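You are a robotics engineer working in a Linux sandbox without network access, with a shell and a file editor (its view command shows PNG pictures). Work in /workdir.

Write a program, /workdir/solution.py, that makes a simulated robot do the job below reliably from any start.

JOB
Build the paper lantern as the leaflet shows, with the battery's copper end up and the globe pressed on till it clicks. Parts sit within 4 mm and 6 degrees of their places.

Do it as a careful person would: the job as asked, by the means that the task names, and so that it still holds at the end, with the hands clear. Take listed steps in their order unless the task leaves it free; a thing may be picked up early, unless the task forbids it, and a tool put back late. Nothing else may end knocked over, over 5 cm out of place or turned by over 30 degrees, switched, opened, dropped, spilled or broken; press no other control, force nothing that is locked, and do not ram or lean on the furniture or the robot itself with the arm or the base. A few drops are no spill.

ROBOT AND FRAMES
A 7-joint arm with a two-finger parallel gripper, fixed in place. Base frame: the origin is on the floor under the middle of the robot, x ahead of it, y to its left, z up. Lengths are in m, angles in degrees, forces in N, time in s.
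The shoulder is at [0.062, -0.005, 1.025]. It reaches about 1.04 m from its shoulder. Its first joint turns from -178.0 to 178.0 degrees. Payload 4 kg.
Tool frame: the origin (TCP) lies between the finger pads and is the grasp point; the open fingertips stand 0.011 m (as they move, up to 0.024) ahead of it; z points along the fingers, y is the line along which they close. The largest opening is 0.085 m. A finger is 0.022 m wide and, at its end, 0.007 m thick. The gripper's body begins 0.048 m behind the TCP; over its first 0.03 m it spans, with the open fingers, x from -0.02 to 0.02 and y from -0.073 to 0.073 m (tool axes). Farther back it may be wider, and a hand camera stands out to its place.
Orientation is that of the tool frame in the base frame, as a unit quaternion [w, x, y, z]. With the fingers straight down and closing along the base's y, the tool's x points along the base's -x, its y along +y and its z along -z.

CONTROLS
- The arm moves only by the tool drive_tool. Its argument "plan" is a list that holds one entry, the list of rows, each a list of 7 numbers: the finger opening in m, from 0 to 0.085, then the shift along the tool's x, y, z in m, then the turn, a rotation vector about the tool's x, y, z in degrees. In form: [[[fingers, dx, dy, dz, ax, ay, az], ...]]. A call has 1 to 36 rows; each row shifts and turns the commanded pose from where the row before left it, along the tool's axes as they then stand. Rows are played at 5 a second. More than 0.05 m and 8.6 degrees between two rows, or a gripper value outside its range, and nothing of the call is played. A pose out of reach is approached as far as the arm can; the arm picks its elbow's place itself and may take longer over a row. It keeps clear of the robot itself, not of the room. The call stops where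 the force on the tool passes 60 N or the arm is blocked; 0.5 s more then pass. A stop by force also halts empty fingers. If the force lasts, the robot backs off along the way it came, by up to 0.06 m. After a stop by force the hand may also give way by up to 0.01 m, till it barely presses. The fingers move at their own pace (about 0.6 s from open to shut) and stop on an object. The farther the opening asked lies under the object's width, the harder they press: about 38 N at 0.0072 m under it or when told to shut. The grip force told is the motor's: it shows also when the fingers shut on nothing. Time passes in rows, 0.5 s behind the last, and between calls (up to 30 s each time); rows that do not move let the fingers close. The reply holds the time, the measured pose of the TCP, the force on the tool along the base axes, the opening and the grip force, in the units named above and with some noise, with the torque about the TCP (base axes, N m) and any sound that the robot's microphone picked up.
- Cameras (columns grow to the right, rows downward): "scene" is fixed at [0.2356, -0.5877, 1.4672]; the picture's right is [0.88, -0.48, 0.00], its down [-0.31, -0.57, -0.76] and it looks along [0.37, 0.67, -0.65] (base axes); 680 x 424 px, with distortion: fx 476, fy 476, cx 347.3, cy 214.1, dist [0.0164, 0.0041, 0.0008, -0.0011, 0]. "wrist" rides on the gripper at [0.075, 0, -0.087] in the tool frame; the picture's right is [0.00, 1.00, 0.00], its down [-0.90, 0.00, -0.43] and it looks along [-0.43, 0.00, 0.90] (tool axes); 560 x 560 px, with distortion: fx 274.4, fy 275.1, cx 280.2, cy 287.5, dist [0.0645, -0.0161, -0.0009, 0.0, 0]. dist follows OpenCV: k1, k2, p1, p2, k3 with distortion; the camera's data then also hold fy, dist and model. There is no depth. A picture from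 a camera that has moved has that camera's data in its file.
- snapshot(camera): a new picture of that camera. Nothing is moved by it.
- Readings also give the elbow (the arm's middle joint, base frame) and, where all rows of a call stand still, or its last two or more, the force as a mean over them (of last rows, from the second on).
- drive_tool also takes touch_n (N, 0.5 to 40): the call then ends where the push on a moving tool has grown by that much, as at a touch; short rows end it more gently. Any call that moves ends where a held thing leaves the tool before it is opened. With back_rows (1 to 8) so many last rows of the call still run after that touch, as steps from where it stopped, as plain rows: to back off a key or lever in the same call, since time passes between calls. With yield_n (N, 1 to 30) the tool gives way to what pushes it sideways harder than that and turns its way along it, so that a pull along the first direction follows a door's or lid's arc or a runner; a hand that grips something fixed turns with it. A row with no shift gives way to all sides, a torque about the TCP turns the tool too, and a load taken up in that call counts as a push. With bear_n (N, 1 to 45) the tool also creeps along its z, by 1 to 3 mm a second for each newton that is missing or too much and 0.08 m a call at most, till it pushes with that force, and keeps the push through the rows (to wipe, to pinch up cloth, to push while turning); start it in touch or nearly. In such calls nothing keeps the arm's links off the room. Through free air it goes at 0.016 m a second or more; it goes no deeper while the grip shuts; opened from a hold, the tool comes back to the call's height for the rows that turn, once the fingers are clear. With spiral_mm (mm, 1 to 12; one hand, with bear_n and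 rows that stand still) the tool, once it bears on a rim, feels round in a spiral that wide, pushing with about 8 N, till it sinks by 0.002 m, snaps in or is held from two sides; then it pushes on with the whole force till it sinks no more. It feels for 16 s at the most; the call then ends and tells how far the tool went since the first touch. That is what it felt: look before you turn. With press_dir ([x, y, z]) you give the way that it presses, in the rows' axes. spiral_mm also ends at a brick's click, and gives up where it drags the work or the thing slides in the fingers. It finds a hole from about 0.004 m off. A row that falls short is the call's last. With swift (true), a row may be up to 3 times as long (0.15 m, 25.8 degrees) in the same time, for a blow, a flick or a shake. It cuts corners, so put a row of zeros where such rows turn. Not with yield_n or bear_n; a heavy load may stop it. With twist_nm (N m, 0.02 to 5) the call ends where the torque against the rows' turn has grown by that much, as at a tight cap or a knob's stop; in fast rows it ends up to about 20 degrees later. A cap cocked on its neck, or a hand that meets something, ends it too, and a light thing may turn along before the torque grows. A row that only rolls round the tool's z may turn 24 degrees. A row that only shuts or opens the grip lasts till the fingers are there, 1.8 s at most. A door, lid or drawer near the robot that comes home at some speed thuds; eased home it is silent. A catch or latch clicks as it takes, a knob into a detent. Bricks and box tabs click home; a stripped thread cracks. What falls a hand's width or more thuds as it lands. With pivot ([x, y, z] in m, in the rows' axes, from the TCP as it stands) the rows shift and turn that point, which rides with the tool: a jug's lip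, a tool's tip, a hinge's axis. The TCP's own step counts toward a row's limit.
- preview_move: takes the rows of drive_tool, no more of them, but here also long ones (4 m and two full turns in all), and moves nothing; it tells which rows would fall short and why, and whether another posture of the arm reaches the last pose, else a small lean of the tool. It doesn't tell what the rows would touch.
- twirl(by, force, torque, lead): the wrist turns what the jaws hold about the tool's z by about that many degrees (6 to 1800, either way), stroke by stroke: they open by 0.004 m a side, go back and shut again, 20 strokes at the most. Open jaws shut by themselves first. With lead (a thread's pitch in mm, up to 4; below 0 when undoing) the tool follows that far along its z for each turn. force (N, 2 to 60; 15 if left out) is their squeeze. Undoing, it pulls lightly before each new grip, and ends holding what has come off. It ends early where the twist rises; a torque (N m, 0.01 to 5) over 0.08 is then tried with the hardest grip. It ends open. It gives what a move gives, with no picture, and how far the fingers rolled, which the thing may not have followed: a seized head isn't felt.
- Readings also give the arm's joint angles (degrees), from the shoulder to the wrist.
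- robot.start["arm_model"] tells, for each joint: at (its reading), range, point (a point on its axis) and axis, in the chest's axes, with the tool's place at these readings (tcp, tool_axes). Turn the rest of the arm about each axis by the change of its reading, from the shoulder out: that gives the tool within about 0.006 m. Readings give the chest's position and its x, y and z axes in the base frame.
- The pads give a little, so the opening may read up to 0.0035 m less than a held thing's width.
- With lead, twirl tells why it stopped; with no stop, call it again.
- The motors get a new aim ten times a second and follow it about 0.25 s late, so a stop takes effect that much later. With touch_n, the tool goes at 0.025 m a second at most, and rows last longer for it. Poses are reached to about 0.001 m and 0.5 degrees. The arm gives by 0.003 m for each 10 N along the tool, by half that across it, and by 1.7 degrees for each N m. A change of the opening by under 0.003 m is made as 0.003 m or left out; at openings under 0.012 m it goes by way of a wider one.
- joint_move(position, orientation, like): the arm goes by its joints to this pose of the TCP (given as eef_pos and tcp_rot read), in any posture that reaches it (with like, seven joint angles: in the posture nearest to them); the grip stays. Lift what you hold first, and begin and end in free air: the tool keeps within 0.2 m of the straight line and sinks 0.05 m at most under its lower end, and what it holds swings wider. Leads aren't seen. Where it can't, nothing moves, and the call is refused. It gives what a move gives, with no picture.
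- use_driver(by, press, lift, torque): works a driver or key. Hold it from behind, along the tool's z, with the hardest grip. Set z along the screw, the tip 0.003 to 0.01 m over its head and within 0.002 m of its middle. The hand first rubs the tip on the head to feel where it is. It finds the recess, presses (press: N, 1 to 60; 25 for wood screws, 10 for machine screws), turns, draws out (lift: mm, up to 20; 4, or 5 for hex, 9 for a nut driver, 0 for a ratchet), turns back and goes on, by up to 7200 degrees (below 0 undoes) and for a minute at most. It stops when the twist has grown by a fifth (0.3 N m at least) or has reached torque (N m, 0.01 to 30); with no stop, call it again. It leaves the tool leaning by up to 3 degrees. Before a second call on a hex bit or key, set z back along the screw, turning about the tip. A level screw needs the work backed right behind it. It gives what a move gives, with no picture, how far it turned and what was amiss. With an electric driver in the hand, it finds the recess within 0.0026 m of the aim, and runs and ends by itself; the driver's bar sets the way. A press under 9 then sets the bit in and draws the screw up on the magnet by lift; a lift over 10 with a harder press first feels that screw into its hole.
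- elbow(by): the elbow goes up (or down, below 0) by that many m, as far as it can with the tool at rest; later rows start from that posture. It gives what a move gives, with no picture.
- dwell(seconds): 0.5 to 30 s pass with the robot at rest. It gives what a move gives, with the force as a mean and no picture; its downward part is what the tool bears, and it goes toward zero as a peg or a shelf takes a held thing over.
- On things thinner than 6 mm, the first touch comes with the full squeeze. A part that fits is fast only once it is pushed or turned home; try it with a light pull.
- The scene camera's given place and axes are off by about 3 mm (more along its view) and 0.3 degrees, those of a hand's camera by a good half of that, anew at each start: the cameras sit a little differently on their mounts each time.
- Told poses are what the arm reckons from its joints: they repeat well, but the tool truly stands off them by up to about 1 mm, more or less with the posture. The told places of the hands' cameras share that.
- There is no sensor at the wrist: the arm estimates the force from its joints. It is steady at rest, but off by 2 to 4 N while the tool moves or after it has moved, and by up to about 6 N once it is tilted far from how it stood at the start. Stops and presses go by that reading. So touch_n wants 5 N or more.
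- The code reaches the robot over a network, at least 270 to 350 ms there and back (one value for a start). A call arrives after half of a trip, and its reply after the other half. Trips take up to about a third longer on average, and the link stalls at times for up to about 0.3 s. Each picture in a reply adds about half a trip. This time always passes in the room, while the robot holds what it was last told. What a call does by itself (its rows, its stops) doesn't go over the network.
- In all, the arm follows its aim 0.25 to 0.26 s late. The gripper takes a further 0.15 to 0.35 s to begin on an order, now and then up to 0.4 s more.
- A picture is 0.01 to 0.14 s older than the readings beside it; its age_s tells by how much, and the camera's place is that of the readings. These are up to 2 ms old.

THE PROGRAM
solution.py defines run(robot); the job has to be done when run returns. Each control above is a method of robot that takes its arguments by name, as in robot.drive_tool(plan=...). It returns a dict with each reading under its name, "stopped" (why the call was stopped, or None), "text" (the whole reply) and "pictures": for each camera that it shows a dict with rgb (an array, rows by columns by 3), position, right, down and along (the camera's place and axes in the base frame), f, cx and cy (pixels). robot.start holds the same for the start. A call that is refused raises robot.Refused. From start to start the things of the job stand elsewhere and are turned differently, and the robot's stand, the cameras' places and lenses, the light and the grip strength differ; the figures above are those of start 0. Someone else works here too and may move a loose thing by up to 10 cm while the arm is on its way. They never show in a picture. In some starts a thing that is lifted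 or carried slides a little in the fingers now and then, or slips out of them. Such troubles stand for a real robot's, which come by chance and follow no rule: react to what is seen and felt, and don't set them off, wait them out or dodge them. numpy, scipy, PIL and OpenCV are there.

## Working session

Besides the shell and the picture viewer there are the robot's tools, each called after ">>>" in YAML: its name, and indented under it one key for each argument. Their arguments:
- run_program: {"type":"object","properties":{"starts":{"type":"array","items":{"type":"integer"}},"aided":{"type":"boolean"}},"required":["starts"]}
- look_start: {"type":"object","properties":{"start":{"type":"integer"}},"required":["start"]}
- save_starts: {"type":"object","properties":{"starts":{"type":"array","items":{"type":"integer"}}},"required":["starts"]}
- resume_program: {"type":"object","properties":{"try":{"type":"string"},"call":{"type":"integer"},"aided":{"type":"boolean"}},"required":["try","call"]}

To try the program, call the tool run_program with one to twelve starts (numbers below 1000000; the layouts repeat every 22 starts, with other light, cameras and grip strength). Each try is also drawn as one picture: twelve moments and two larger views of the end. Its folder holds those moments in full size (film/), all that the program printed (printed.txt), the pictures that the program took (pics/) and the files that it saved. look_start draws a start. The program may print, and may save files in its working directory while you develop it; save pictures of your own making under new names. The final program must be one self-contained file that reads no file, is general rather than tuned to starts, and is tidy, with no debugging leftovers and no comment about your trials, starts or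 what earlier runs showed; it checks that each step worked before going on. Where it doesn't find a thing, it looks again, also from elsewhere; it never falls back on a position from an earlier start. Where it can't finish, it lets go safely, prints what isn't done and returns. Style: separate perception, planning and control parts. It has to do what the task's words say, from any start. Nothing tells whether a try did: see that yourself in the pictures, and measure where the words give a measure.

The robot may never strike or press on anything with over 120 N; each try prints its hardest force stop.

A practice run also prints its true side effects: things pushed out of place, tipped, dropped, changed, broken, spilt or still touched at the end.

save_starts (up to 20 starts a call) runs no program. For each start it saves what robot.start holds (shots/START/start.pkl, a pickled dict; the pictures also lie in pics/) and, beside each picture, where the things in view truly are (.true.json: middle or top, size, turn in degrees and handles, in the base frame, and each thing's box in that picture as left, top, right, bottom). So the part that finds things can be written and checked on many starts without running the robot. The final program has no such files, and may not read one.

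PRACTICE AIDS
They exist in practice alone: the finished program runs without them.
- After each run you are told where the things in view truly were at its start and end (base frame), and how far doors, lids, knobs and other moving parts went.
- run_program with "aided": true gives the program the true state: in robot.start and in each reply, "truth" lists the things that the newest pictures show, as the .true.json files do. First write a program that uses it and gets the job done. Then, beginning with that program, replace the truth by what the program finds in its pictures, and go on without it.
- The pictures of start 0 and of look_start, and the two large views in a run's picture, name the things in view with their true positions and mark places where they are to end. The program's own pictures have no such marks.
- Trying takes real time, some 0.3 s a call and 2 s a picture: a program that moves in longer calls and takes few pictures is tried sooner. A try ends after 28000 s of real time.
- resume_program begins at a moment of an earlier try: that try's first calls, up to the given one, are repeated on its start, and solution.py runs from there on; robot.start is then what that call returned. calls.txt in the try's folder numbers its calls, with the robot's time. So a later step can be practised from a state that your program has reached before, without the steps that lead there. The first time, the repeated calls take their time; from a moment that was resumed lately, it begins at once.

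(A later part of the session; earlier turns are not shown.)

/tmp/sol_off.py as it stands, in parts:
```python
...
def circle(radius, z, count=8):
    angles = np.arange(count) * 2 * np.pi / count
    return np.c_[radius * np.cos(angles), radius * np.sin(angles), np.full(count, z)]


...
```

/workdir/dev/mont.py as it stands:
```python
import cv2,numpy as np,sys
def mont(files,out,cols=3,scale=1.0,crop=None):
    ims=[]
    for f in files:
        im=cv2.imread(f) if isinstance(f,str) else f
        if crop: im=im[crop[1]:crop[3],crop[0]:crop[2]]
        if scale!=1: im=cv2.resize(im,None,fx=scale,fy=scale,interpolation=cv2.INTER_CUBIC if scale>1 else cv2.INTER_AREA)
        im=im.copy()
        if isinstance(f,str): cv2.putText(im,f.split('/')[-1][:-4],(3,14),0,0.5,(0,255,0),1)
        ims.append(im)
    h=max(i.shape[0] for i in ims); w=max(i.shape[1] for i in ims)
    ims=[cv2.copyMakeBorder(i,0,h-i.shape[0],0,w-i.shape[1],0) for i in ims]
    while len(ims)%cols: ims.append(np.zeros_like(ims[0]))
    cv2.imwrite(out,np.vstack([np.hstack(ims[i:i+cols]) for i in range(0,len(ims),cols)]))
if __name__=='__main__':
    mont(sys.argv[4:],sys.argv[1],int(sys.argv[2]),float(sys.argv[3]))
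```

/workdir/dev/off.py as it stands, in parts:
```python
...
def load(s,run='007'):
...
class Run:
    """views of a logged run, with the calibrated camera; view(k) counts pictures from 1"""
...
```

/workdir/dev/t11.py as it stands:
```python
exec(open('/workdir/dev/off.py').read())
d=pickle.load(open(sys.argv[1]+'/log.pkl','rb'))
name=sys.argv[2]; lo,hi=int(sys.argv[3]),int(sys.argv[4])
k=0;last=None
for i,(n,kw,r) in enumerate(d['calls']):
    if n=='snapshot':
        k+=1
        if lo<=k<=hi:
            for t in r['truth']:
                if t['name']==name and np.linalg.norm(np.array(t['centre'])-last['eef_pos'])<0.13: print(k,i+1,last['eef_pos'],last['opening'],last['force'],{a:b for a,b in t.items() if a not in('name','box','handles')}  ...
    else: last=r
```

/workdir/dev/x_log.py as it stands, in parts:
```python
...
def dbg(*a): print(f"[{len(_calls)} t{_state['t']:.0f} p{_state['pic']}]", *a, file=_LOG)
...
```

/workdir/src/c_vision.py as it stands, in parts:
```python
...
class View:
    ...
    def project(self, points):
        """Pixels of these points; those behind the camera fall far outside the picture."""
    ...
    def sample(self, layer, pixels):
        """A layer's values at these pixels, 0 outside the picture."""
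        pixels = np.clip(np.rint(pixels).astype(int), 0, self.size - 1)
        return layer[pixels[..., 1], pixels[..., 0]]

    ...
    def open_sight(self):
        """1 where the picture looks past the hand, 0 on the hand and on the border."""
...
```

>>> run_program:
  starts: [23,24,25,26,27,28]
  aided: true

```text
start 23: the program ran to its end; ended at 1076 s after 468 calls; force stops 0; side effects: none; picture: runs/013_start23/film.png
truly, at the start (base frame, m): lantern base middle [0.681, 0.0, 0.753], turned -90.0 degrees; lamp holder middle [0.554, -0.195, 0.765], turned -16.0 degrees; battery middle [0.526, 0.021, 0.765], turned -16.0 degrees; grooved post middle [0.457, 0.256, 0.821], turned 98.0 degrees; paper panel middle [0.665, 0.278, 0.811], turned -3.0 degrees; grooved post middle [0.463, 0.213, 0.821], turned -172.0 degrees; paper panel middle [0.663, 0.241, 0.811], turned -3.0 degrees; grooved post middle [0.469, 0.169, 0.821], turned 98.0 degrees; paper panel middle [0.661, 0.19, 0.811], turned -3.0 degrees; grooved post middle [0.475, 0.125, 0.821], turned -172.0 degrees; paper panel middle [0.659, 0.146, 0.811], turned -3.0 degrees; top frame middle [0.712, -0.301, 0.75], turned 7.0 degrees; lantern lid middle [0.479, -0.322, 0.755], turned -173.0 degrees; lamp globe middle [0.49, -0.066, 0.763], turned -38.0 degrees; post stand middle [0.466, 0.191, 0.754], turned -82.0 degrees; panel stand middle [0.662, 0.215, 0.753], turned -93.0 degrees
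truly, at the end (base frame, m): lantern base middle [0.625, 0.0, 0.753], turned -90.0 degrees; lamp holder middle [0.625, 0.0, 0.773], turned -90.0 degrees; grooved post middle [0.57, 0.055, 0.823], turned -91.0 degrees; paper panel middle [0.681, 0.001, 0.831], turned -90.0 degrees; grooved post middle [0.569, -0.054, 0.823], turned 0.0 degrees; paper panel middle [0.663, 0.241, 0.811], turned -3.0 degrees; grooved post middle [0.68, -0.055, 0.823], turned 89.0 degrees; paper panel middle [0.626, 0.055, 0.831], turned 0.0 degrees; grooved post middle [0.68, 0.055, 0.823], turned 180.0 degrees; paper panel middle [0.625, -0.054, 0.831], turned -1.0 degrees; top frame middle [0.712, -0.301, 0.75], turned 7.0 degrees; lantern lid middle [0.479, -0.322, 0.755], turned -173.0 degrees; lamp globe middle [0.625, 0.0, 0.824], turned 68.0 degrees; post stand middle [0.465, 0.191, 0.754], turned -82.0 degrees; panel stand middle [0.662, 0.216, 0.753], turned -93.0 degrees
Not done: the panel is not to be found

start 24: the program ran to its end; ended at 347 s after 122 calls; force stops 0; side effects: none; picture: runs/013_start24/film.png
truly, at the start (base frame, m): lantern base middle [0.685, -0.054, 0.753], turned -143.0 degrees; lamp holder middle [0.528, -0.192, 0.765], turned 167.0 degrees; battery middle [0.505, -0.078, 0.765], turned 59.0 degrees; grooved post middle [0.454, 0.261, 0.821], turned 92.0 degrees; paper panel middle [0.582, 0.261, 0.811], turned 10.0 degrees; grooved post middle [0.456, 0.217, 0.821], turned -178.0 degrees; paper panel middle [0.589, 0.224, 0.811], turned 10.0 degrees; grooved post middle [0.458, 0.173, 0.821], turned 92.0 degrees; paper panel middle [0.597, 0.174, 0.811], turned 10.0 degrees; grooved post middle [0.46, 0.129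, 0.821], turned -178.0 degrees; paper panel middle [0.604, 0.131, 0.811], turned 10.0 degrees; top frame middle [0.72, -0.298, 0.75], turned -117.0 degrees; lantern lid middle [0.5, -0.312, 0.755], turned 21.0 degrees; lamp globe middle [0.485, 0.037, 0.763], turned 166.0 degrees; panel stand middle [0.593, 0.199, 0.753], turned -80.0 degrees; post stand middle [0.457, 0.195, 0.754], turned -88.0 degrees
truly, at the end (base frame, m): lantern base middle [0.685, -0.054, 0.753], turned -143.0 degrees; lamp holder middle [0.685, -0.054, 0.773], turned 127.0 degrees; battery middle [0.685, -0.054, 0.791], turned 21.0 degrees; grooved post middle [0.454, 0.261, 0.821], turned 92.0 degrees; paper panel middle [0.582, 0.261, 0.811], turned 10.0 degrees; grooved post middle [0.456, 0.217, 0.821], turned -178.0 degrees; paper panel middle [0.589, 0.224, 0.811], turned 10.0 degrees; grooved post middle [0.458, 0.173, 0.821], turned 92.0 degrees; paper panel middle [0.597, 0.174, 0.811], turned 10.0 degrees; grooved post middle [0.46, 0.129, 0.821], turned -178.0 degrees; paper panel middle [0.604, 0.131, 0.811], turned 10.0 degrees; top frame middle [0.72, -0.298, 0.75], turned -117.0 degrees; lantern lid middle [0.5, -0.312, 0.755], turned 21.0 degrees; lamp globe middle [0.485, 0.037, 0.763], turned 166.0 degrees; post stand middle [0.457, 0.195, 0.754], turned -88.0 degrees; panel stand middle [0.593, 0.199, 0.753], turned -80.0 degrees
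Not done: there is no way to stand the globe up

start 25: the program ran to its end; ended at 1550 s after 739 calls; force stops 0; side effects: andon panel0 is still touched; picture: runs/013_start25/film.png
truly, at the start (base frame, m): lantern base middle [0.741, 0.011, 0.753], turned 165.0 degrees; lamp holder middle [0.56, 0.107, 0.765], turned 136.0 degrees; battery middle [0.592, -0.115, 0.765], turned -160.0 degrees; grooved post middle [0.597, 0.321, 0.821], turned 99.0 degrees; paper panel middle [0.734, 0.328, 0.811], turned -3.0 degrees; grooved post middle [0.604, 0.277, 0.821], turned -171.0 degrees; paper panel middle [0.732, 0.29, 0.811], turned -3.0 degrees; grooved post middle [0.611, 0.234, 0.821], turned 99.0 degrees; paper panel middle [0.73, 0.24, 0.811], turned -3.0 degrees; grooved post middle [0.618, 0.19, 0.821], turned -171.0 degrees; paper panel middle [0.727, 0.196, 0.811], turned -3.0 degrees; top frame middle [0.712, -0.265, 0.75], turned -15.0 degrees; lantern lid middle [0.539, -0.257, 0.755], turned 173.0 degrees; lamp globe middle [0.578, 0.026, 0.763], turned 55.0 degrees; post stand middle [0.608, 0.255, 0.754], turned -81.0 degrees
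truly, at the end (base frame, m): lantern base middle [0.624, 0.01, 0.753], turned 165.0 degrees; lamp holder middle [0.623, 0.011, 0.773], turned -15.0 degrees; grooved post middle [0.585, 0.078, 0.823], turned -106.0 degrees; paper panel middle [0.632, -0.049, 0.973], turned -15.0 degrees; grooved post middle [0.691, 0.049, 0.823], turned 165.0 degrees; paper panel middle [0.637, 0.063, 0.831], turned -15.0 degrees; grooved post middle [0.556, -0.028, 0.823], turned -15.0 degrees; paper panel middle [0.571, 0.024, 0.831], turned 75.0 degrees; grooved post middle [0.662, -0.057, 0.823], turned 75.0 degrees; paper panel middle [0.676, -0.003, 0.831], turned 75.0 degrees; top frame middle [0.712, -0.265, 0.75], turned -15.0 degrees; lantern lid middle [0.539, -0.257, 0.755], turned 173.0 degrees; lamp globe middle [0.623, 0.011, 0.824], turned -24.0 degrees; post stand middle [0.607, 0.255, 0.754], turned -81.0 degrees; panel stand middle [0.731, 0.265, 0.753], turned -93.0 degrees; pink conditioner bottle middle [0.53, -0.395, 0.798], turned -96.0 degrees
Not done: the panel does not go in

start 26: the program ran to its end; ended at 589 s after 269 calls; force stops 0; side effects: andon post2 is still touched; picture: runs/013_start26/film.png
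truly, at the start (base frame, m): lantern base middle [0.601, 0.1, 0.753], turned -92.0 degrees; lamp holder middle [0.428, 0.179, 0.765], turned -102.0 degrees; battery middle [0.484, 0.115, 0.765], turned 145.0 degrees; grooved post middle [0.415, 0.378, 0.821], turned 82.0 degrees; paper panel middle [0.542, 0.381, 0.811], turned -3.0 degrees; grooved post middle [0.409, 0.334, 0.821], turned 172.0 degrees; paper panel middle [0.54, 0.343, 0.811], turned -3.0 degrees; grooved post middle [0.403, 0.29, 0.821], turned 82.0 degrees; paper panel middle [0.537, 0.293, 0.811], turned -3.0 degrees; grooved post middle [0.397, 0.247, 0.821], turned 172.0 degrees; paper panel middle [0.534, 0.249, 0.811], turned -3.0 degrees; top frame middle [0.595, -0.081, 0.75], turned 92.0 degrees; lantern lid middle [0.431, -0.136, 0.755], turned 99.0 degrees; lamp globe middle [0.408, 0.023, 0.763], turned 153.0 degrees; pink conditioner bottle middle [0.43, -0.345, 0.798], turned -96.0 degrees; blue shampoo bottle middle [0.515, -0.39, 0.798], turned -85.0 degrees
truly, at the end (base frame, m): lantern base middle [0.601, 0.1, 0.753], turned -92.0 degrees; lamp holder middle [0.601, 0.1, 0.773], turned -2.0 degrees; grooved post middle [0.415, 0.378, 0.821], turned 82.0 degrees; paper panel middle [0.542, 0.381, 0.811], turned -3.0 degrees; grooved post middle [0.409, 0.334, 0.821], turned 172.0 degrees; paper panel middle [0.54, 0.343, 0.811], turned -3.0 degrees; grooved post middle [0.552, 0.045, 1.011], turned 45.0 degrees; paper panel middle [0.537, 0.293, 0.811], turned -3.0 degrees; grooved post middle [0.544, 0.048, 0.823], turned -3.0 degrees; paper panel middle [0.534, 0.249, 0.811], turned -3.0 degrees; top frame middle [0.595, -0.081, 0.75], turned 92.0 degrees; lantern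 lid middle [0.431, -0.136, 0.755], turned 99.0 degrees; lamp globe middle [0.601, 0.1, 0.824], turned 79.0 degrees; lantern leaflet middle [0.84, -0.028, 0.873], turned -97.0 degrees; panel stand middle [0.538, 0.318, 0.753], turned -93.0 degrees; post stand middle [0.406, 0.312, 0.754], turned -98.0 degrees
Not done: the arm did not get to where it was going

start 27: the program ran to its end; ended at 286 s after 107 calls; force stops 0; side effects: andon globe on the floor; picture: runs/013_start27/film.png
truly, at the start (base frame, m): lantern base middle [0.698, 0.193, 0.753], turned -15.0 degrees; lamp holder middle [0.743, 0.03, 0.765], turned -143.0 degrees; battery middle [0.569, 0.273, 0.765], turned 48.0 degrees; grooved post middle [0.455, 0.425, 0.821], turned 106.0 degrees; paper panel middle [0.642, 0.472, 0.811], turned -7.0 degrees; grooved post middle [0.467, 0.383, 0.821], turned -164.0 degrees; paper panel middle [0.637, 0.435, 0.811], turned -7.0 degrees; grooved post middle [0.48, 0.34, 0.821], turned 106.0 degrees; paper panel middle [0.631, 0.385, 0.811], turned -7.0 degrees; grooved post middle [0.492, 0.298, 0.821], turned -164.0 degrees; paper panel middle [0.625, 0.342, 0.811], turned -7.0 degrees; top frame middle [0.739, -0.119, 0.75], turned -172.0 degrees; lantern lid middle [0.565, -0.05, 0.755], turned 89.0 degrees; lamp globe middle [0.543, 0.125, 0.763], turned -28.0 degrees; pink conditioner bottle middle [0.48, -0.245, 0.798], turned -96.0 degrees; blue shampoo bottle middle [0.565, -0.29, 0.798], turned -85.0 degrees
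truly, at the end (base frame, m): lantern base middle [0.698, 0.193, 0.753], turned -15.0 degrees; lamp holder middle [0.698, 0.193, 0.773], turned -105.0 degrees; battery middle [0.699, 0.193, 0.791], turned 137.0 degrees; grooved post middle [0.455, 0.425, 0.821], turned 106.0 degrees; paper panel middle [0.642, 0.472, 0.811], turned -7.0 degrees; grooved post middle [0.467, 0.383, 0.821], turned -164.0 degrees; paper panel middle [0.637, 0.435, 0.811], turned -7.0 degrees; grooved post middle [0.48, 0.34, 0.821], turned 106.0 degrees; paper panel middle [0.631, 0.385, 0.811], turned -7.0 degrees; grooved post middle [0.492, 0.298, 0.821], turned -164.0 degrees; paper panel middle [0.625, 0.342, 0.811], turned -7.0 degrees; top frame middle [0.739, -0.119, 0.75], turned -172.0 degrees; lantern lid middle [0.565, -0.05, 0.755], turned 89.0 degrees; lamp globe middle [0.136, -1.292, 0.023], turned 171.0 degrees; blue shampoo bottle middle [0.565, -0.29, 0.798], turned -85.0 degrees; pink conditioner bottle middle [0.48, -0.245, 0.798], turned -96.0 degrees
Not done: the arm did not get to where it was going

start 28: the program ran to its end; ended at 453 s after 160 calls; force stops 0; side effects: none; picture: runs/013_start28/film.png
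truly, at the start (base frame, m): lantern base middle [0.703, -0.061, 0.753], turned 76.0 degrees; lamp holder middle [0.787, 0.086, 0.765], turned -106.0 degrees; battery middle [0.514, -0.031, 0.765], turned 64.0 degrees; grooved post middle [0.535, 0.25, 0.821], turned 77.0 degrees; paper panel middle [0.661, 0.271, 0.811], turned 6.0 degrees; grooved post middle [0.525, 0.207, 0.821], turned 167.0 degrees; paper panel middle [0.665, 0.233, 0.811], turned 6.0 degrees; grooved post middle [0.515, 0.164, 0.821], turned 77.0 degrees; paper panel middle [0.67, 0.183, 0.811], turned 6.0 degrees; grooved post middle [0.506, 0.121, 0.821], turned 167.0 degrees; paper panel middle [0.674, 0.14, 0.811], turned 6.0 degrees; top frame middle [0.718, -0.327, 0.75], turned -142.0 degrees; lantern lid middle [0.52, -0.142, 0.755], turned 179.0 degrees; lamp globe middle [0.55, 0.04, 0.763], turned -15.0 degrees; pink conditioner bottle middle [0.53, -0.445, 0.798], turned -96.0 degrees; green body soap bottle middle [0.525, -0.54, 0.798], turned -82.0 degrees
truly, at the end (base frame, m): lantern base middle [0.626, 0.015, 0.753], turned 75.0 degrees; lamp holder middle [0.625, 0.016, 0.773], turned 165.0 degrees; battery middle [0.626, 0.016, 0.791], turned 18.0 degrees; grooved post middle [0.535, 0.25, 0.821], turned 77.0 degrees; paper panel middle [0.661, 0.271, 0.811], turned 6.0 degrees; grooved post middle [0.525, 0.207, 0.821], turned 167.0 degrees; paper panel middle [0.665, 0.233, 0.811], turned 6.0 degrees; grooved post middle [0.515, 0.164, 0.821], turned 77.0 degrees; paper panel middle [0.67, 0.183, 0.811], turned 6.0 degrees; grooved post middle [0.506, 0.121, 0.821], turned 167.0 degrees; paper panel middle [0.674, 0.14, 0.811], turned 6.0 degrees; top frame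 middle [0.718, -0.327, 0.75], turned -142.0 degrees; lantern lid middle [0.52, -0.142, 0.755], turned 179.0 degrees; lamp globe middle [0.524, 0.059, 0.762], turned 91.0 degrees; post stand middle [0.52, 0.186, 0.754], turned -103.0 degrees; panel stand middle [0.667, 0.208, 0.753], turned -84.0 degrees
Not done: the globe is not to be found
```

```bash
cd /workdir; cat > dev/s.sh <<'EOF'
#!/bin/bash
# s.sh RUN START [n]: the unusual lines of a run's log
grep -vE "calibrate|find_bottles|grip [0-9]|choose_seat|transfer [a-z ]* \[|(lower [a-z ]*|press) True|confirm_member [a-z ]* True|building_place|heard: snap" /workdir/runs/$1_start$2/dbg.txt | cut -c1-${4:-150} | head -${3:-30}
EOF
chmod +x dev/s.sh; for s in 23 24 26 27 28; do echo "== $s"; dev/s.sh 013 $s 17; done
```

```text
== 23
[53 t143 p17] fit_held battery 0.63 by 0.1 -0.0 0.0 -0.0 -1.6 -0.0 SLID 
[70 t184 p20] fit_resting globe 0.49 moved 0.0 -0.1 0.1 0.0 0.0 0.0 
[75 t200 p21] fit_held globe 0.54 by 1.4 -0.1 -0.2 0.0 1.3 0.0 SLID 
[82 t213 p22]    stop:  z 0.8272 out of reach, approached as far as the arm can: row 1
[176 t413 p46] fit_held post 0.74 by 0.1 -0.0 0.0 -0.0 2.5 0.0 SLID 
[181 t422 p47] lower post False at -0.5 0.1 -17.3 -0.2 -0.0 -0.0 F [-2.1  1.   4.9] 
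[186 t431 p48] lower post False at -0.2 0.2 -17.4 -0.1 -0.1 -0.5 F [-0.6  2.8  6.2] 
[191 t440 p49] lower post False at -0.2 0.2 -17.3 -0.1 0.1 0.1 F [-0.5 -0.6  5.2] (3s)
[196 t449 p50] lower post False at -0.0 -0.3 -17.4 -0.0 -0.1 -0.5 F [-1.4  0.4  5.8] 
[201 t458 p51] lower post False at -0.5 -0.1 -17.2 -0.0 -0.2 0.2 F [0.4 0.8 4.9] 
[206 t467 p52] lower post False at -0.6 -0.4 -17.2 -0.2 -0.4 -0.2 F [ 0.1 -0.7  5.1] 
[211 t476 p53] lower post False at -0.4 -0.4 -17.0 -0.2 0.0 -0.2 F [-0.6  1.5  5.8] 
[216 t485 p54] lower post False at -0.4 0.3 -17.1 0.1 -0.2 0.3 F [0.4 0.8 2.6] 
[221 t494 p55] lower post False at -0.5 -0.5 -17.4 -0.2 0.2 0.3 F [-1.1 -0.2  5.5] 
[226 t504 p56] lower post False at -0.5 -0.2 -17.2 -0.3 0.0 -0.2 F [0.5 0.5 4.5] 
[231 t513 p57] lower post False at -1.1 0.3 -17.1 -0.2 -0.4 0.3 F [-0.5  0.7  6.3] 
[236 t522 p58] lower post False at -1.2 0.3 -17.2 -0.2 0.2 -0.1 F [0.8 1.4 0.7] 
== 24
[22 t46 p10] search globe 0.21 [0.499, -0.088, 0.77] lean 0 (33s)
[34 t104 p16] search globe 0.22 [0.508, 0.041, 0.77] lean 0 (12s)
[74 t206 p24] TROUBLE the globe is not to be found
[86 t230 p30] search globe 0.24 [0.507, 0.04, 0.77] lean 0 (7s)
[98 t266 p36] search globe 0.25 [0.507, 0.041, 0.77] lean 0 (14s)
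[98 t266 p36] TROUBLE the globe is not to be found
[110 t310 p42] search globe 0.66 [0.486, 0.037, 0.763] lean 100 (6s)
[110 t310 p42] transfer globe NONE 
[110 t310 p42] TROUBLE there is no way to stand the globe up
[122 t346 p48] transfer globe NONE 
[122 t346 p48] TROUBLE there is no way to stand the globe up
[122 t346 p48] end 342 {'base': 0.67, 'panel stand': 0.61, 'post stand': 0.59, 'top frame': 0.78, 'lid': 0.73, 'holder': 0.74, 'battery': 0.75, 'heldh
== 26
[67 t176 p19] fit_resting globe 0.58 moved 0.0 1.5 0.2 0.4 -0.0 0.1 
[75 t199 p21] fit_held globe 0.65 by 1.2 -0.0 -0.2 0.0 1.3 0.0 SLID 
[82 t212 p22]    stop:  z 0.8279 out of reach, approached as far as the arm can: row 1
[84 t218 p23] fit_resting globe 0.64 moved -1.4 0.2 0.1 0.0 0.0 -0.0 
[91 t233 p25] fit_held globe 0.57 by -0.1 0.0 -0.0 0.0 1.3 -0.0 SLID 
[102 t257 p25] press False at -1.0 -3.3 5.2 0.9 -0.4 -0.1 F [-2.9 -2.4 24.4] (13s)
[104 t260 p26] fit_held globe 0.49 by -0.6 -0.0 -4.8 0.0 0.0 -0.0 SLID 
[106 t263 p27] fit_held globe 0.49 by 0.0 -0.0 -0.0 0.0 0.0 0.0 
[121 t294 p29]    stop:  z 0.9499 out of reach, approached as far as the arm can: row 1
[123 t299 p30] fit_standing post 0.58 moved 0.5 1.7 -0.0 -0.0 0.0 -0.1 
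[125 t302 p30]    stop:  z 0.9493 out of reach, approached as far as the arm can: row 1
[133 t315 p32]    stop:  z 0.9204 out of reach, approached as far as the arm can: row 1
[136 t325 p33] fit_held post 0.70 by -0.2 -0.0 0.5 0.0 1.9 -0.0 SLID 
[141 t334 p34] lower post False at -1.1 -0.3 -17.1 0.0 0.3 0.0 F [0.5 0.1 4.1] 
[143 t336 p35] fit_held post 0.66 by 0.1 -0.0 0.6 0.0 1.8 -0.0 SLID 
[145 t339 p36] fit_held post 0.52 by 0.1 0.0 0.6 0.0 1.5 -0.0 SLID 
[148 t345 p36] lower post False at -1.8 -0.4 -15.9 -0.0 0.1 -0.0 F [0.2 0.9 2.4] 
== 27
[22 t52 p10] search stand with panels 0.50 [0.634, 0.41, 0.808] lean 0 (43s)
[73 t206 p21] fit_held globe 0.66 by 2.2 -0.0 -2.4 0.0 2.5 0.1 SLID 
[76 t212 p21]    stop:  z 0.7775 heard: thud
[77 t214 p21]    stop:  z 0.8175 heard: thud, thud, thud
[78 t214 p22] fit_resting globe 0.03 moved 0.0 0.1 -0.0 0.0 -0.0 0.0 
[78 t214 p22] TROUBLE the globe did not stay where it was put
[79 t218 p22]    stop:  z 0.8173 out of reach, approached as far as the arm can: row 1
[82 t229 p23]    stop:  z 1.1213 out of reach, approached as far as the arm can: row 1
[85 t234 p24]    stop:  z 1.081 out of reach, approached as far as the arm can: row 1
[88 t239 p25]    stop:  z 1.0807 out of reach, approached as far as the arm can: row 1
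[91 t244 p26]    stop:  z 1.0799 out of reach, approached as far as the arm can: row 1
[94 t249 p27]    stop:  z 1.0999 out of reach, approached as far as the arm can: row 1
[96 t252 p28] fit_resting base 0.73 moved 1.3 -1.3 0.8 -0.0 0.0 -0.0 
[96 t252 p28] fit_resting panel stand 0.58 moved 1.0 -0.9 0.1 0.0 0.0 0.0 
[96 t252 p28] fit_resting top frame 0.82 moved 1.9 -0.1 0.4 0.0 0.0 -0.0 
[96 t252 p28] fit_resting lid 0.75 moved 1.7 0.6 0.2 0.0 -0.0 0.0 
[96 t252 p28] fit_resting globe -0.03 moved 0.0 -0.1 -0.0 0.0 0.0 -0.0 
== 28
[22 t46 p10] search globe 0.21 [0.56, 0.029, 0.771] lean 0 (24s)
[34 t103 p16] search globe 0.39 [0.532, -0.491, 0.771] lean 0 (11s)
[87 t233 p27] transfer globe NONE (6s)
[87 t233 p27] TROUBLE there is no way to bring the globe to its seat
[99 t262 p33] fit_resting globe 0.00 moved 0.0 0.0 0.0 -0.0 -0.0 -0.0 
[99 t262 p33] search globe 0.23 [0.53, -0.399, 0.764] lean 100 (7s)
[111 t299 p39] search globe 0.20 [0.496, -0.218, 0.764] lean 100 (10s)
[111 t299 p39] TROUBLE the globe is not to be found
[123 t340 p45] search globe 0.26 [0.535, 0.058, 0.771] lean 0 (6s)
[135 t375 p51] search globe 0.21 [0.496, -0.218, 0.764] lean 100 (9s)
[135 t375 p51] TROUBLE the globe is not to be found
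[138 t400 p52]    stop:  z 1.1199 out of reach, approached as far as the arm can: row 1
[148 t417 p57] search globe 0.23 [0.563, 0.216, 0.764] lean 100 (6s)
[160 t453 p63] search globe 0.21 [0.983, 0.048, 0.771] lean 0 (11s)
[160 t453 p63] TROUBLE the globe is not to be found
[160 t453 p63] end 431 {'base': 0.7, 'panel stand': 0.68, 'post stand': 0.63, 'top frame': 0.78, 'lid': 0.76, 'holder': 0.75, 'battery': 0.75, 'heldho
```

```bash
cd /workdir && grep -E "globe|building|choose_seat" runs/013_start27/dbg.txt | head -8 | cut -c1-150; python3 dev/t11.py runs/013_start27 "lamp globe" 19 22| cut -c1-320; python3 - <<'EOF'
exec(open('/workdir/dev/off.py').read())
R=Run('013_start27')
for i,(n,kw,r) in enumerate(R.d['calls']):
    if n!='snapshot' and 66<i<100: print(i+1,n[:5],r['eef_pos'],np.round(r['joint angles']).astype(int),r['force'],r['opening'],round(r['elbow'][2],2))
EOF
cd runs/013_start27; python3 ../../dev/mont.py /tmp/m.png 3 0.7 $(ls pics/*wrist.png | sed -n '21p;22p;23p')
```

```text
[30 t100 p12] choose_seat [0.698, 0.193, 0.794] head 75 tilt 0 
[50 t142 p16] choose_seat [0.698, 0.192, 0.826] head 15 tilt 0 
[62 t168 p18] building_place [0.697, 0.192, 0.739] by [-64.59  86.19  -0.     0.    -0.    -0.  ] span 0.559 
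[62 t168 p18] transfer globe [0.54, 0.11, 0.77] head 257 tilt 35 (6s)
[70 t193 p20] choose_seat [0.35, -0.397, 0.784] head -15 tilt 65 
[73 t206 p21] fit_held globe 0.66 by 2.2 -0.0 -2.4 0.0 2.5 0.1 SLID 
[78 t214 p22] fit_resting globe 0.03 moved 0.0 0.1 -0.0 0.0 -0.0 0.0 
[78 t214 p22] TROUBLE the globe did not stay where it was put
19 65 [0.5396, 0.1093, 0.8104] 0.0588 [-0.4, 0.3, 0.6] {'centre': [0.543, 0.125, 0.763], 'size': [0.045, 0.045, 0.063], 'yaw': -28.0, 'tilt': 100, 'foot_top_z': [0.727, 0.799]} [  3.4  15.7 -47.4]
20 68 [0.54, 0.11, 0.7705] 0.0588 [0.1, 1.8, 0.4] ([0.543, 0.125, 0.763], [0.727, 0.799], -28.0, [0.045, 0.045, 0.063]) [ 3.  15.  -7.5]
21 73 [0.3498, -0.3965, 0.8032] 0.0449 [-0.1, 0.7, 0.3] ([0.361, -0.4, 0.792], [0.76, 0.823], 133.0, [0.045, 0.045, 0.063]) [ 11.2  -3.5 -11.2]
69 drive [0.54, 0.11, 0.7706] [ -8  48   0 107 -62  40 -41] [0.1, 1.9, 0.4] 0.0449 1.31
70 drive [0.54, 0.1096, 0.8002] [ -7  44   2 107 -59  43 -46] [-0.8, 1.2, -0.6] 0.0449 1.33
71 drive [0.3492, -0.3971, 0.94] [-131   61  -70  128   52   -7   23] [-0.1, 0.0, 0.2] 0.0449 1.23
72 drive [0.3498, -0.3965, 0.8032] [-121   74  -48  127   55  -24   37] [-0.1, 0.7, 0.3] 0.0449 1.15
74 drive [0.3516, -0.3989, 0.7862] [-119   74  -45  126   54  -25   38] [-0.9, 1.4, 0.1] 0.0449 1.15
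75 drive [0.3517, -0.3987, 0.7774] [-118   75  -44  125   54  -26   38] [-0.6, 1.2, -1.7] 0.0449 1.14
76 drive [0.3517, -0.3987, 0.7775] [-118   75  -44  125   54  -26   38] [-0.5, 1.0, -1.5] 0.0588 1.14
77 drive [0.3511, -0.3984, 0.8175] [-120   70  -49  127   53  -23   35] [-0.6, 0.4, -1.7] 0.0588 1.17
79 elbow [0.3511, -0.3984, 0.8173] [-90  54  -6 128  69 -60   4] [-1.0, 1.1, -1.2] 0.0588 1.27
80 drive [0.4325, 0.3285, 1.1205] [-106  -26 -123   70  -21   85   -2] [0.4, 1.5, -0.5] 0.0588 1.4
82 elbow [0.4328, 0.3283, 1.1213] [-117  -21 -146   70  -10   82  -10] [0.4, 0.5, -0.8] 0.0588 1.42
83 drive [0.5601, 0.2592, 1.0805] [-136  -22 -148   80  -21   62   26] [1.0, 2.3, 0.0] 0.0588 1.42
85 elbow [0.5599, 0.2596, 1.081] [-146  -20 -163   80  -13   60   20] [0.0, 1.0, -1.4] 0.0588 1.42
86 drive [0.5805, 0.041, 1.0806] [-146  -17 -136   88  -16   58   12] [1.0, 1.9, 0.2] 0.0588 1.43
88 elbow [0.5805, 0.0409, 1.0807] [-155  -15 -150   88  -10   57    7] [0.2, 1.2, -0.6] 0.0588 1.43
89 drive [0.5396, -0.1799, 1.0799] [-162  -20 -125   87  -20   62    9] [0.5, 0.6, -1.1] 0.0588 1.42
91 elbow [0.5397, -0.1801, 1.0799] [-166  -19 -130   87  -17   61    7] [0.2, 0.9, -0.8] 0.0588 1.42
92 drive [0.43, -0.1798, 1.0999] [-166  -23 -115   80  -21   90   39] [1.4, -0.1, -1.1] 0.0588 1.41
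94 elbow [0.4301, -0.1798, 1.0999] [-169  -21 -121   80  -18   89   36] [-0.1, -0.1, -0.7] 0.0588 1.42
95 drive [0.4499, 0.0503, 1.0992] [-138  -22 -123   78  -17   94   14] [0.3, -0.2, -0.7] 0.0588 1.41
97 elbow [0.4499, 0.05, 1.0995] [-158  -16 -155   79   -6   92    3] [0.4, -0.1, -0.6] 0.0588 1.43
98 drive [0.5199, 0.3596, 1.0816] [-128  -44 -138   40  -24  101  -74] [0.1, 0.2, -0.2] 0.0588 1.32
100 elbow [0.5199, 0.3594, 1.0816] [-135  -41 -161   41   -8   99  -82] [-0.5, 1.2, -0.5] 0.0588 1.34
```

View /tmp/m.png

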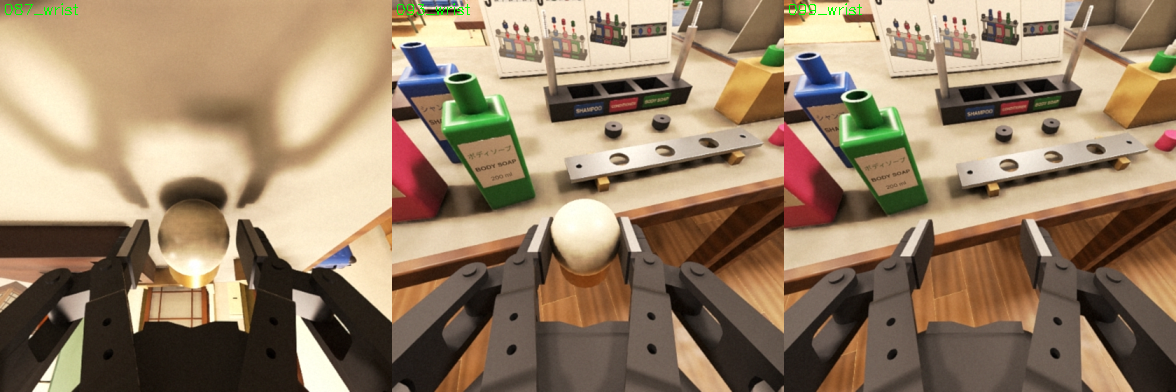

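```bash
cd /workdir && dev/s.sh 013 23 200 | grep -v "lower post False" | sed -n '6,30p' | cut -c1-130; echo; dev/s.sh 013 25 200 | awk '!/lower panel False/ || ++n<4' | head -24| cut -c1-130; cd runs; python3 ../dev/mont.py /tmp/m.png 4 0.75 013_start23/ov_046_heldpost.jpg 013_start23/ov_047_heldpost.jpg 013_start26/ov_033_heldpost.jpg 013_start26/ov_035_heldpost.jpg  013_start26/ov_025_heldglobe.jpg 013_start26/ov_026_heldglobe.jpg $(ls 013_start25/ov_*heldpanel.jpg | sed -n '7p;9p');  python3 ../dev/t11.py 013_start26 "grooved post" 32 36| cut -c1-220;
```

```text
[267 t578 p64] TROUBLE the post does not go in
[269 t585 p65] fit_held post 0.62 by -0.6 -0.1 0.6 0.0 -2.6 -0.0 SLID 
[295 t644 p74] fit_standing post 0.46 moved 0.3 0.3 0.0 0.0 -0.0 -0.0 
[367 t789 p88]    stop: stopped in row 5: the held thing left the tool; the commanded pose is now the measured one z 0.9104 stoppe
[367 t789 p88] TROUBLE the panel is not in the fingers
[379 t810 p94] search panel 0.19 [0.37, -0.301, 0.804] lean 0 (10s)
[391 t848 p100] search panel 0.17 [0.363, -0.3, 0.804] lean 0 (15s)
[401 t889 p103] fit_held panel 0.63 by -0.5 -0.0 -4.8 0.0 0.1 -0.0 SLID 
[401 t889 p103] confirm_member post False 0.31 0.0 0.1 -0.0 -0.1 0.0 -0.0 
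[401 t889 p103] confirm_member post False 0.27 0.0 -0.0 -0.0 0.0 0.0 -0.1 
[403 t892 p104] confirm_member post False 0.30 0.0 0.1 -0.0 -0.1 0.0 -0.0 
[403 t892 p104] confirm_member post False 0.30 0.0 -0.0 -0.0 0.0 0.0 -0.1 
[408 t908 p104] lower panel False at -0.7 -0.1 -4.7 0.0 0.0 -0.3 F [0.2 1.3 2.8] (8s)
[410 t915 p105] confirm_member post False 0.31 0.0 0.1 -0.0 -0.1 0.0 -0.0 
[416 t934 p105] lower panel False at -0.0 -0.5 -4.4 0.0 0.2 0.1 F [-1.   0.6  1.8] (12s)
[418 t942 p106] confirm_member post False 0.33 0.0 0.1 -0.0 -0.1 0.0 -0.0 
[418 t942 p106] confirm_member post False 0.25 0.0 0.0 -0.0 -0.0 0.0 -0.0 
[423 t958 p106] lower panel False at 0.3 0.1 -6.8 -0.3 -0.2 -0.3 F [ 0.9 -0.1  0.7] (7s)
[425 t965 p107] confirm_member post False 0.31 0.0 0.1 -0.0 -0.1 0.0 -0.0 
[430 t982 p107] lower panel False at 0.7 -0.3 -7.2 0.0 -0.2 0.2 F [1.5 2.5 0.8] (10s)
[432 t989 p108] fit_held panel 0.61 by 0.1 -0.0 7.2 -0.0 0.2 -0.0 SLID 
[432 t989 p108] confirm_member post False 0.33 0.0 0.1 -0.0 -0.1 0.0 -0.0 
[432 t989 p108] confirm_member post False 0.31 0.0 -0.0 -0.0 0.0 0.0 -0.0 
[434 t992 p109] confirm_member post False 0.36 0.0 0.1 -0.0 -0.1 0.0 -0.0 
[434 t992 p109] confirm_member post False 0.35 0.0 -0.0 -0.0 0.0 0.0 -0.0 

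[79 t201 p22] fit_resting globe 0.44 moved 0.2 0.2 0.0 0.0 0.0 -0.0 
[102 t260 p28] fit_held globe 0.66 by 0.2 0.1 0.6 -0.0 -1.1 0.0 SLID 
[113 t285 p28] press False at -0.5 -4.4 2.1 1.3 -0.8 0.3 F [-3.2  2.4 29.9] (15s)
[115 t288 p29] fit_held globe 0.52 by 0.1 0.0 -4.2 -0.0 0.0 0.0 SLID 
[117 t291 p30] fit_held globe 0.51 by 0.4 0.0 -0.6 -0.0 1.3 0.0 SLID 
[133 t324 p31]    stop:  z 0.8686 out of reach, approached as far as the arm can: row 1
[137 t334 p33] fit_standing post 0.48 moved -0.0 0.1 -0.0 -0.0 -0.0 0.1 
[209 t483 p51] fit_standing post 0.44 moved -0.1 0.1 -0.0 -0.0 -0.0 -0.0 
[241 t553 p58] fit_held panel 0.64 by 0.0 0.1 1.2 0.0 1.4 0.2 SLID 
[244 t560 p58] lower panel False at 8.3 0.6 -129.4 -0.2 0.0 -0.0 F [-0.6  3.5  5.5] 
[246 t562 p59] fit_held panel 0.64 by -0.5 0.1 0.0 0.0 -1.2 0.1 SLID 
[267 t609 p63] fit_held panel 0.61 by -1.2 0.1 0.0 -0.0 1.3 0.2 SLID 
[288 t655 p67] fit_held panel 0.62 by -0.1 0.0 -0.6 0.0 -2.0 0.1 SLID 
[290 t658 p68] fit_held panel 0.61 by -0.8 0.1 6.0 0.0 -0.2 0.1 SLID 
[290 t658 p68] confirm_member post False 0.31 -0.0 -0.0 -0.0 0.0 -0.0 0.0 
[292 t660 p69] fit_held panel 0.61 by -0.5 0.1 0.0 -0.0 2.5 0.0 SLID 
[292 t660 p69] confirm_member post False 0.27 -0.0 -0.0 -0.0 0.0 -0.0 0.0 
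[310 t698 p73] fit_standing panel 0.75 moved 1.0 -1.6 -0.1 -0.6 -0.0 0.0 
[315 t709 p74] fit_held panel 0.71 by -0.1 0.1 -0.0 -0.0 -2.6 0.1 SLID 
[317 t711 p75] confirm_member post False 0.29 -0.0 -0.0 0.0 0.0 -0.0 -0.0 
[320 t719 p75] lower panel False at 28.8 0.0 -130.5 -0.1 1.2 0.3 F [1.1 2.6 9.5] 
[322 t721 p76] confirm_member post False 0.28 -0.0 -0.0 0.0 0.0 -0.0 -0.0 
[325 t728 p76] lower panel False at 28.9 0.1 -130.5 0.2 1.2 0.3 F [-0.1  1.9 10. ] 
[327 t731 p77] confirm_member post False 0.23 -0.0 -0.0 0.0 0.0 -0.0 -0.0 
32 130 [0.3957, 0.2454, 0.8902] 0.0315 [-0.1, -0.4, -1.1] {'centre': [0.409, 0.334, 0.821], 'size': [0.018, 0.018, 0.15], 'yaw': 172.0, 'tilt': 0, 'foot_top_z': [0.746, 0.896]} [ 13.3  88.6 -69.2]
32 130 [0.3957, 0.2454, 0.8902] 0.0315 [-0.1, -0.4, -1.1] {'centre': [0.403, 0.29, 0.821], 'size': [0.018, 0.018, 0.15], 'yaw': 82.0, 'tilt': 0, 'foot_top_z': [0.746, 0.896]} [  7.3  44.6 -69.2]
32 130 [0.3957, 0.2454, 0.8902] 0.0315 [-0.1, -0.4, -1.1] {'centre': [0.397, 0.247, 0.821], 'size': [0.018, 0.018, 0.15], 'yaw': 172.0, 'tilt': 0, 'foot_top_z': [0.746, 0.896]} [  1.3   1.6 -69.2]
33 136 [0.5414, 0.0474, 0.9264] 0.0179 [2.2, -0.2, -0.5] ([0.543, 0.048, 0.857], [0.782, 0.932], -3.0, [0.018, 0.018, 0.15]) [  1.6   0.6 -69.4]
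34 138 [0.5416, 0.0472, 0.9275] 0.0179 [1.6, 0.2, -0.9] ([0.543, 0.049, 0.858], [0.783, 0.933], -3.0, [0.018, 0.018, 0.15]) [  1.4   1.8 -69.5]
35 143 [0.5413, 0.0476, 0.9274] 0.0179 [0.1, 0.5, -0.9] ([0.543, 0.05, 0.858], [0.783, 0.933], -3.0, [0.018, 0.018, 0.15]) [  1.7   2.4 -69.4]
36 145 [0.5424, 0.0472, 0.9274] 0.0179 [1.0, 0.6, -1.9] ([0.544, 0.052, 0.858], [0.783, 0.934], -3.0, [0.018, 0.018, 0.15]) [  1.6   4.8 -69.4]
```

View /tmp/m.png

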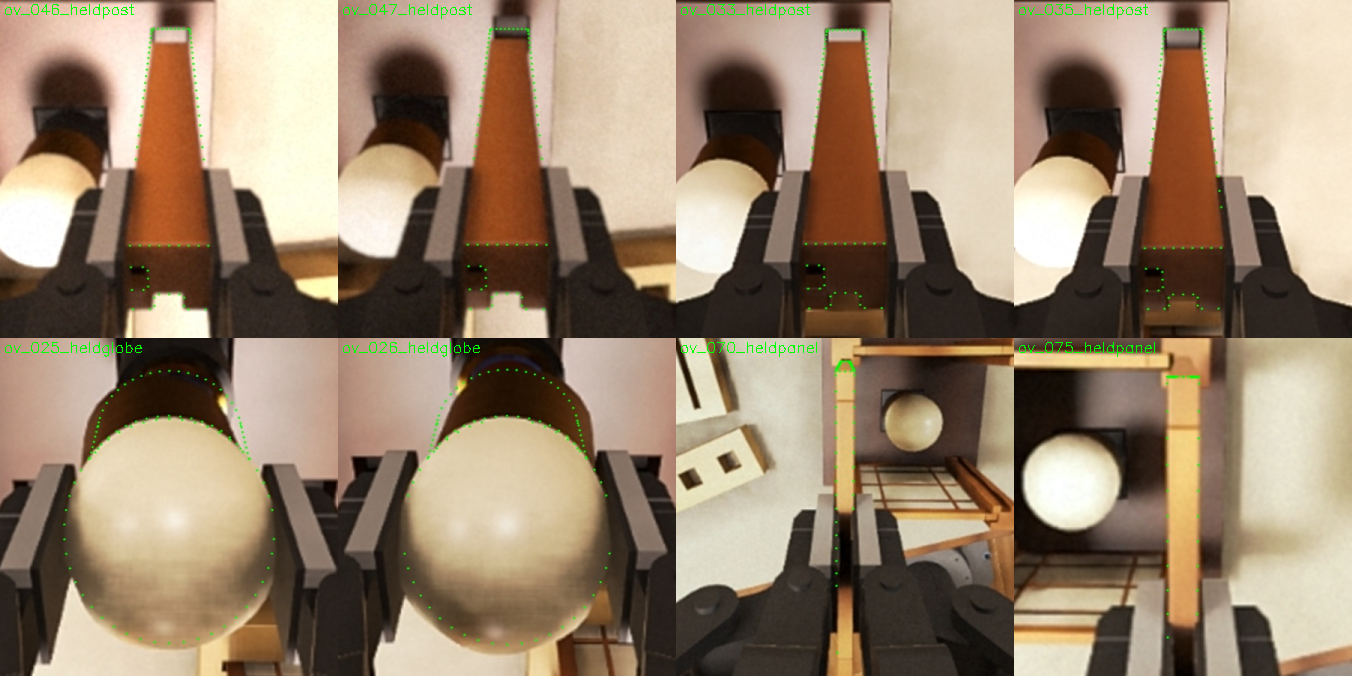

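```bash
cd /workdir && cat > dev/t14.py <<'EOF'
exec(open('/workdir/dev/off.py').read())
def shades(v):
    logs = np.log(cv2.GaussianBlur(v.image, (0, 0), 1.1) + 12)
    sh = np.dstack([logs.mean(2), logs[..., 0] - logs[..., 2], logs[..., 0] + logs[..., 2] - 2 * logs[..., 1]])
    seen = sh[::4, ::4][v.open_sight[::4, ::4] > 0]; seen = seen[seen[:, 1] < np.percentile(seen[:, 1], 60)]
    return sh - np.median(seen[seen[:, 0] > np.median(seen[:, 0])], 0)
for s in range(22,33):
    cam,vs,truth,d=load(s); vs=vs[:6]
    out=[]
    for name,off in (('lamp globe',None),('lantern lid',[0.03,0,-0.003]),('post stand',[0,0,0.013]),('battery',[0,0,0.025])):
        t=[t for t in truth if t['name']==name]
        if not t: continue
        c=np.array(t[0]['centre'])
        if off is None:
            pts=c+circle(0.018,0.004,16); val=np.array([[shades(v)[tuple(np.rint(p[::-1]).astype(int))] if v.sample(v.open_sight,p[None])[0] else [np.nan]*3 for p in v.project(pts)] for v in vs])
            k=np.nanargmax(np.nanmean(val[...,1],0)); val=val[:,k]
        else: val=np.array([shades(v)[tuple(np.rint(p[::-1]).astype(int))] for v in vs for p in v.project((c+off)[None]) if v.sample(v.open_sight,p[None])[0]])
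        out.append(f"{name[-5:]} {np.nanmedian(val,0).round(2)}")
    print(s,*out)
EOF
python3 dev/t14.py 2>/dev/null
```

```text
22 globe [-1.05  1.6  -0.75] n lid [-0.32  0.61 -0.06] stand [-0.88  0.88 -0.03] ttery [ 0.03  0.12 -0.01]
23 globe [-0.67  1.42 -0.82] n lid [-0.41  0.53 -0.07] stand [-0.64  0.72 -0.07] ttery [-0.24  0.48 -0.06]
24 globe [-1.2   1.5  -0.59] n lid [-0.37  0.57  0.01] stand [-0.98  0.93 -0.09] ttery [-0.36  0.13  0.13]
25 globe [-1.11  1.55 -0.72] n lid [-0.31  0.48 -0.03] stand [-1.13  1.01 -0.05] ttery [-0.27  0.39  0.05]
26 globe [-0.79  1.45 -0.78] n lid [-0.35  0.61 -0.08] stand [-1.04  0.83 -0.09] ttery [-0.13  0.28  0.06]
27 globe [-0.9   1.39 -0.63] n lid [-0.23  0.49 -0.13] stand [-0.28  0.57 -0.11] ttery [-0.1   0.15  0.  ]
28 globe [-0.43  0.92 -0.58] n lid [-0.35  0.63 -0.11] stand [-0.86  0.98 -0.03] ttery [-0.2   0.26  0.06]
29 globe [-1.1   1.29 -0.46] n lid [-0.38  0.67 -0.1 ] stand [-0.83  0.92 -0.05] ttery [ 0.06  0.13 -0.  ]
30 globe [-0.9   1.32 -0.65] n lid [-0.31  0.49 -0.05] stand [-0.87  0.7  -0.11] ttery [0.02 0.19 0.04]
31 globe [-1.03  1.56 -0.7 ] n lid [-0.39  0.66 -0.04] stand [-0.79  0.74 -0.08] ttery [-0.46  0.52  0.18]
32 globe [-0.92  1.19 -0.45] n lid [-0.3   0.62 -0.15] stand [-0.79  0.88 -0.05] ttery [-0.23  0.17 -0.01]
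```

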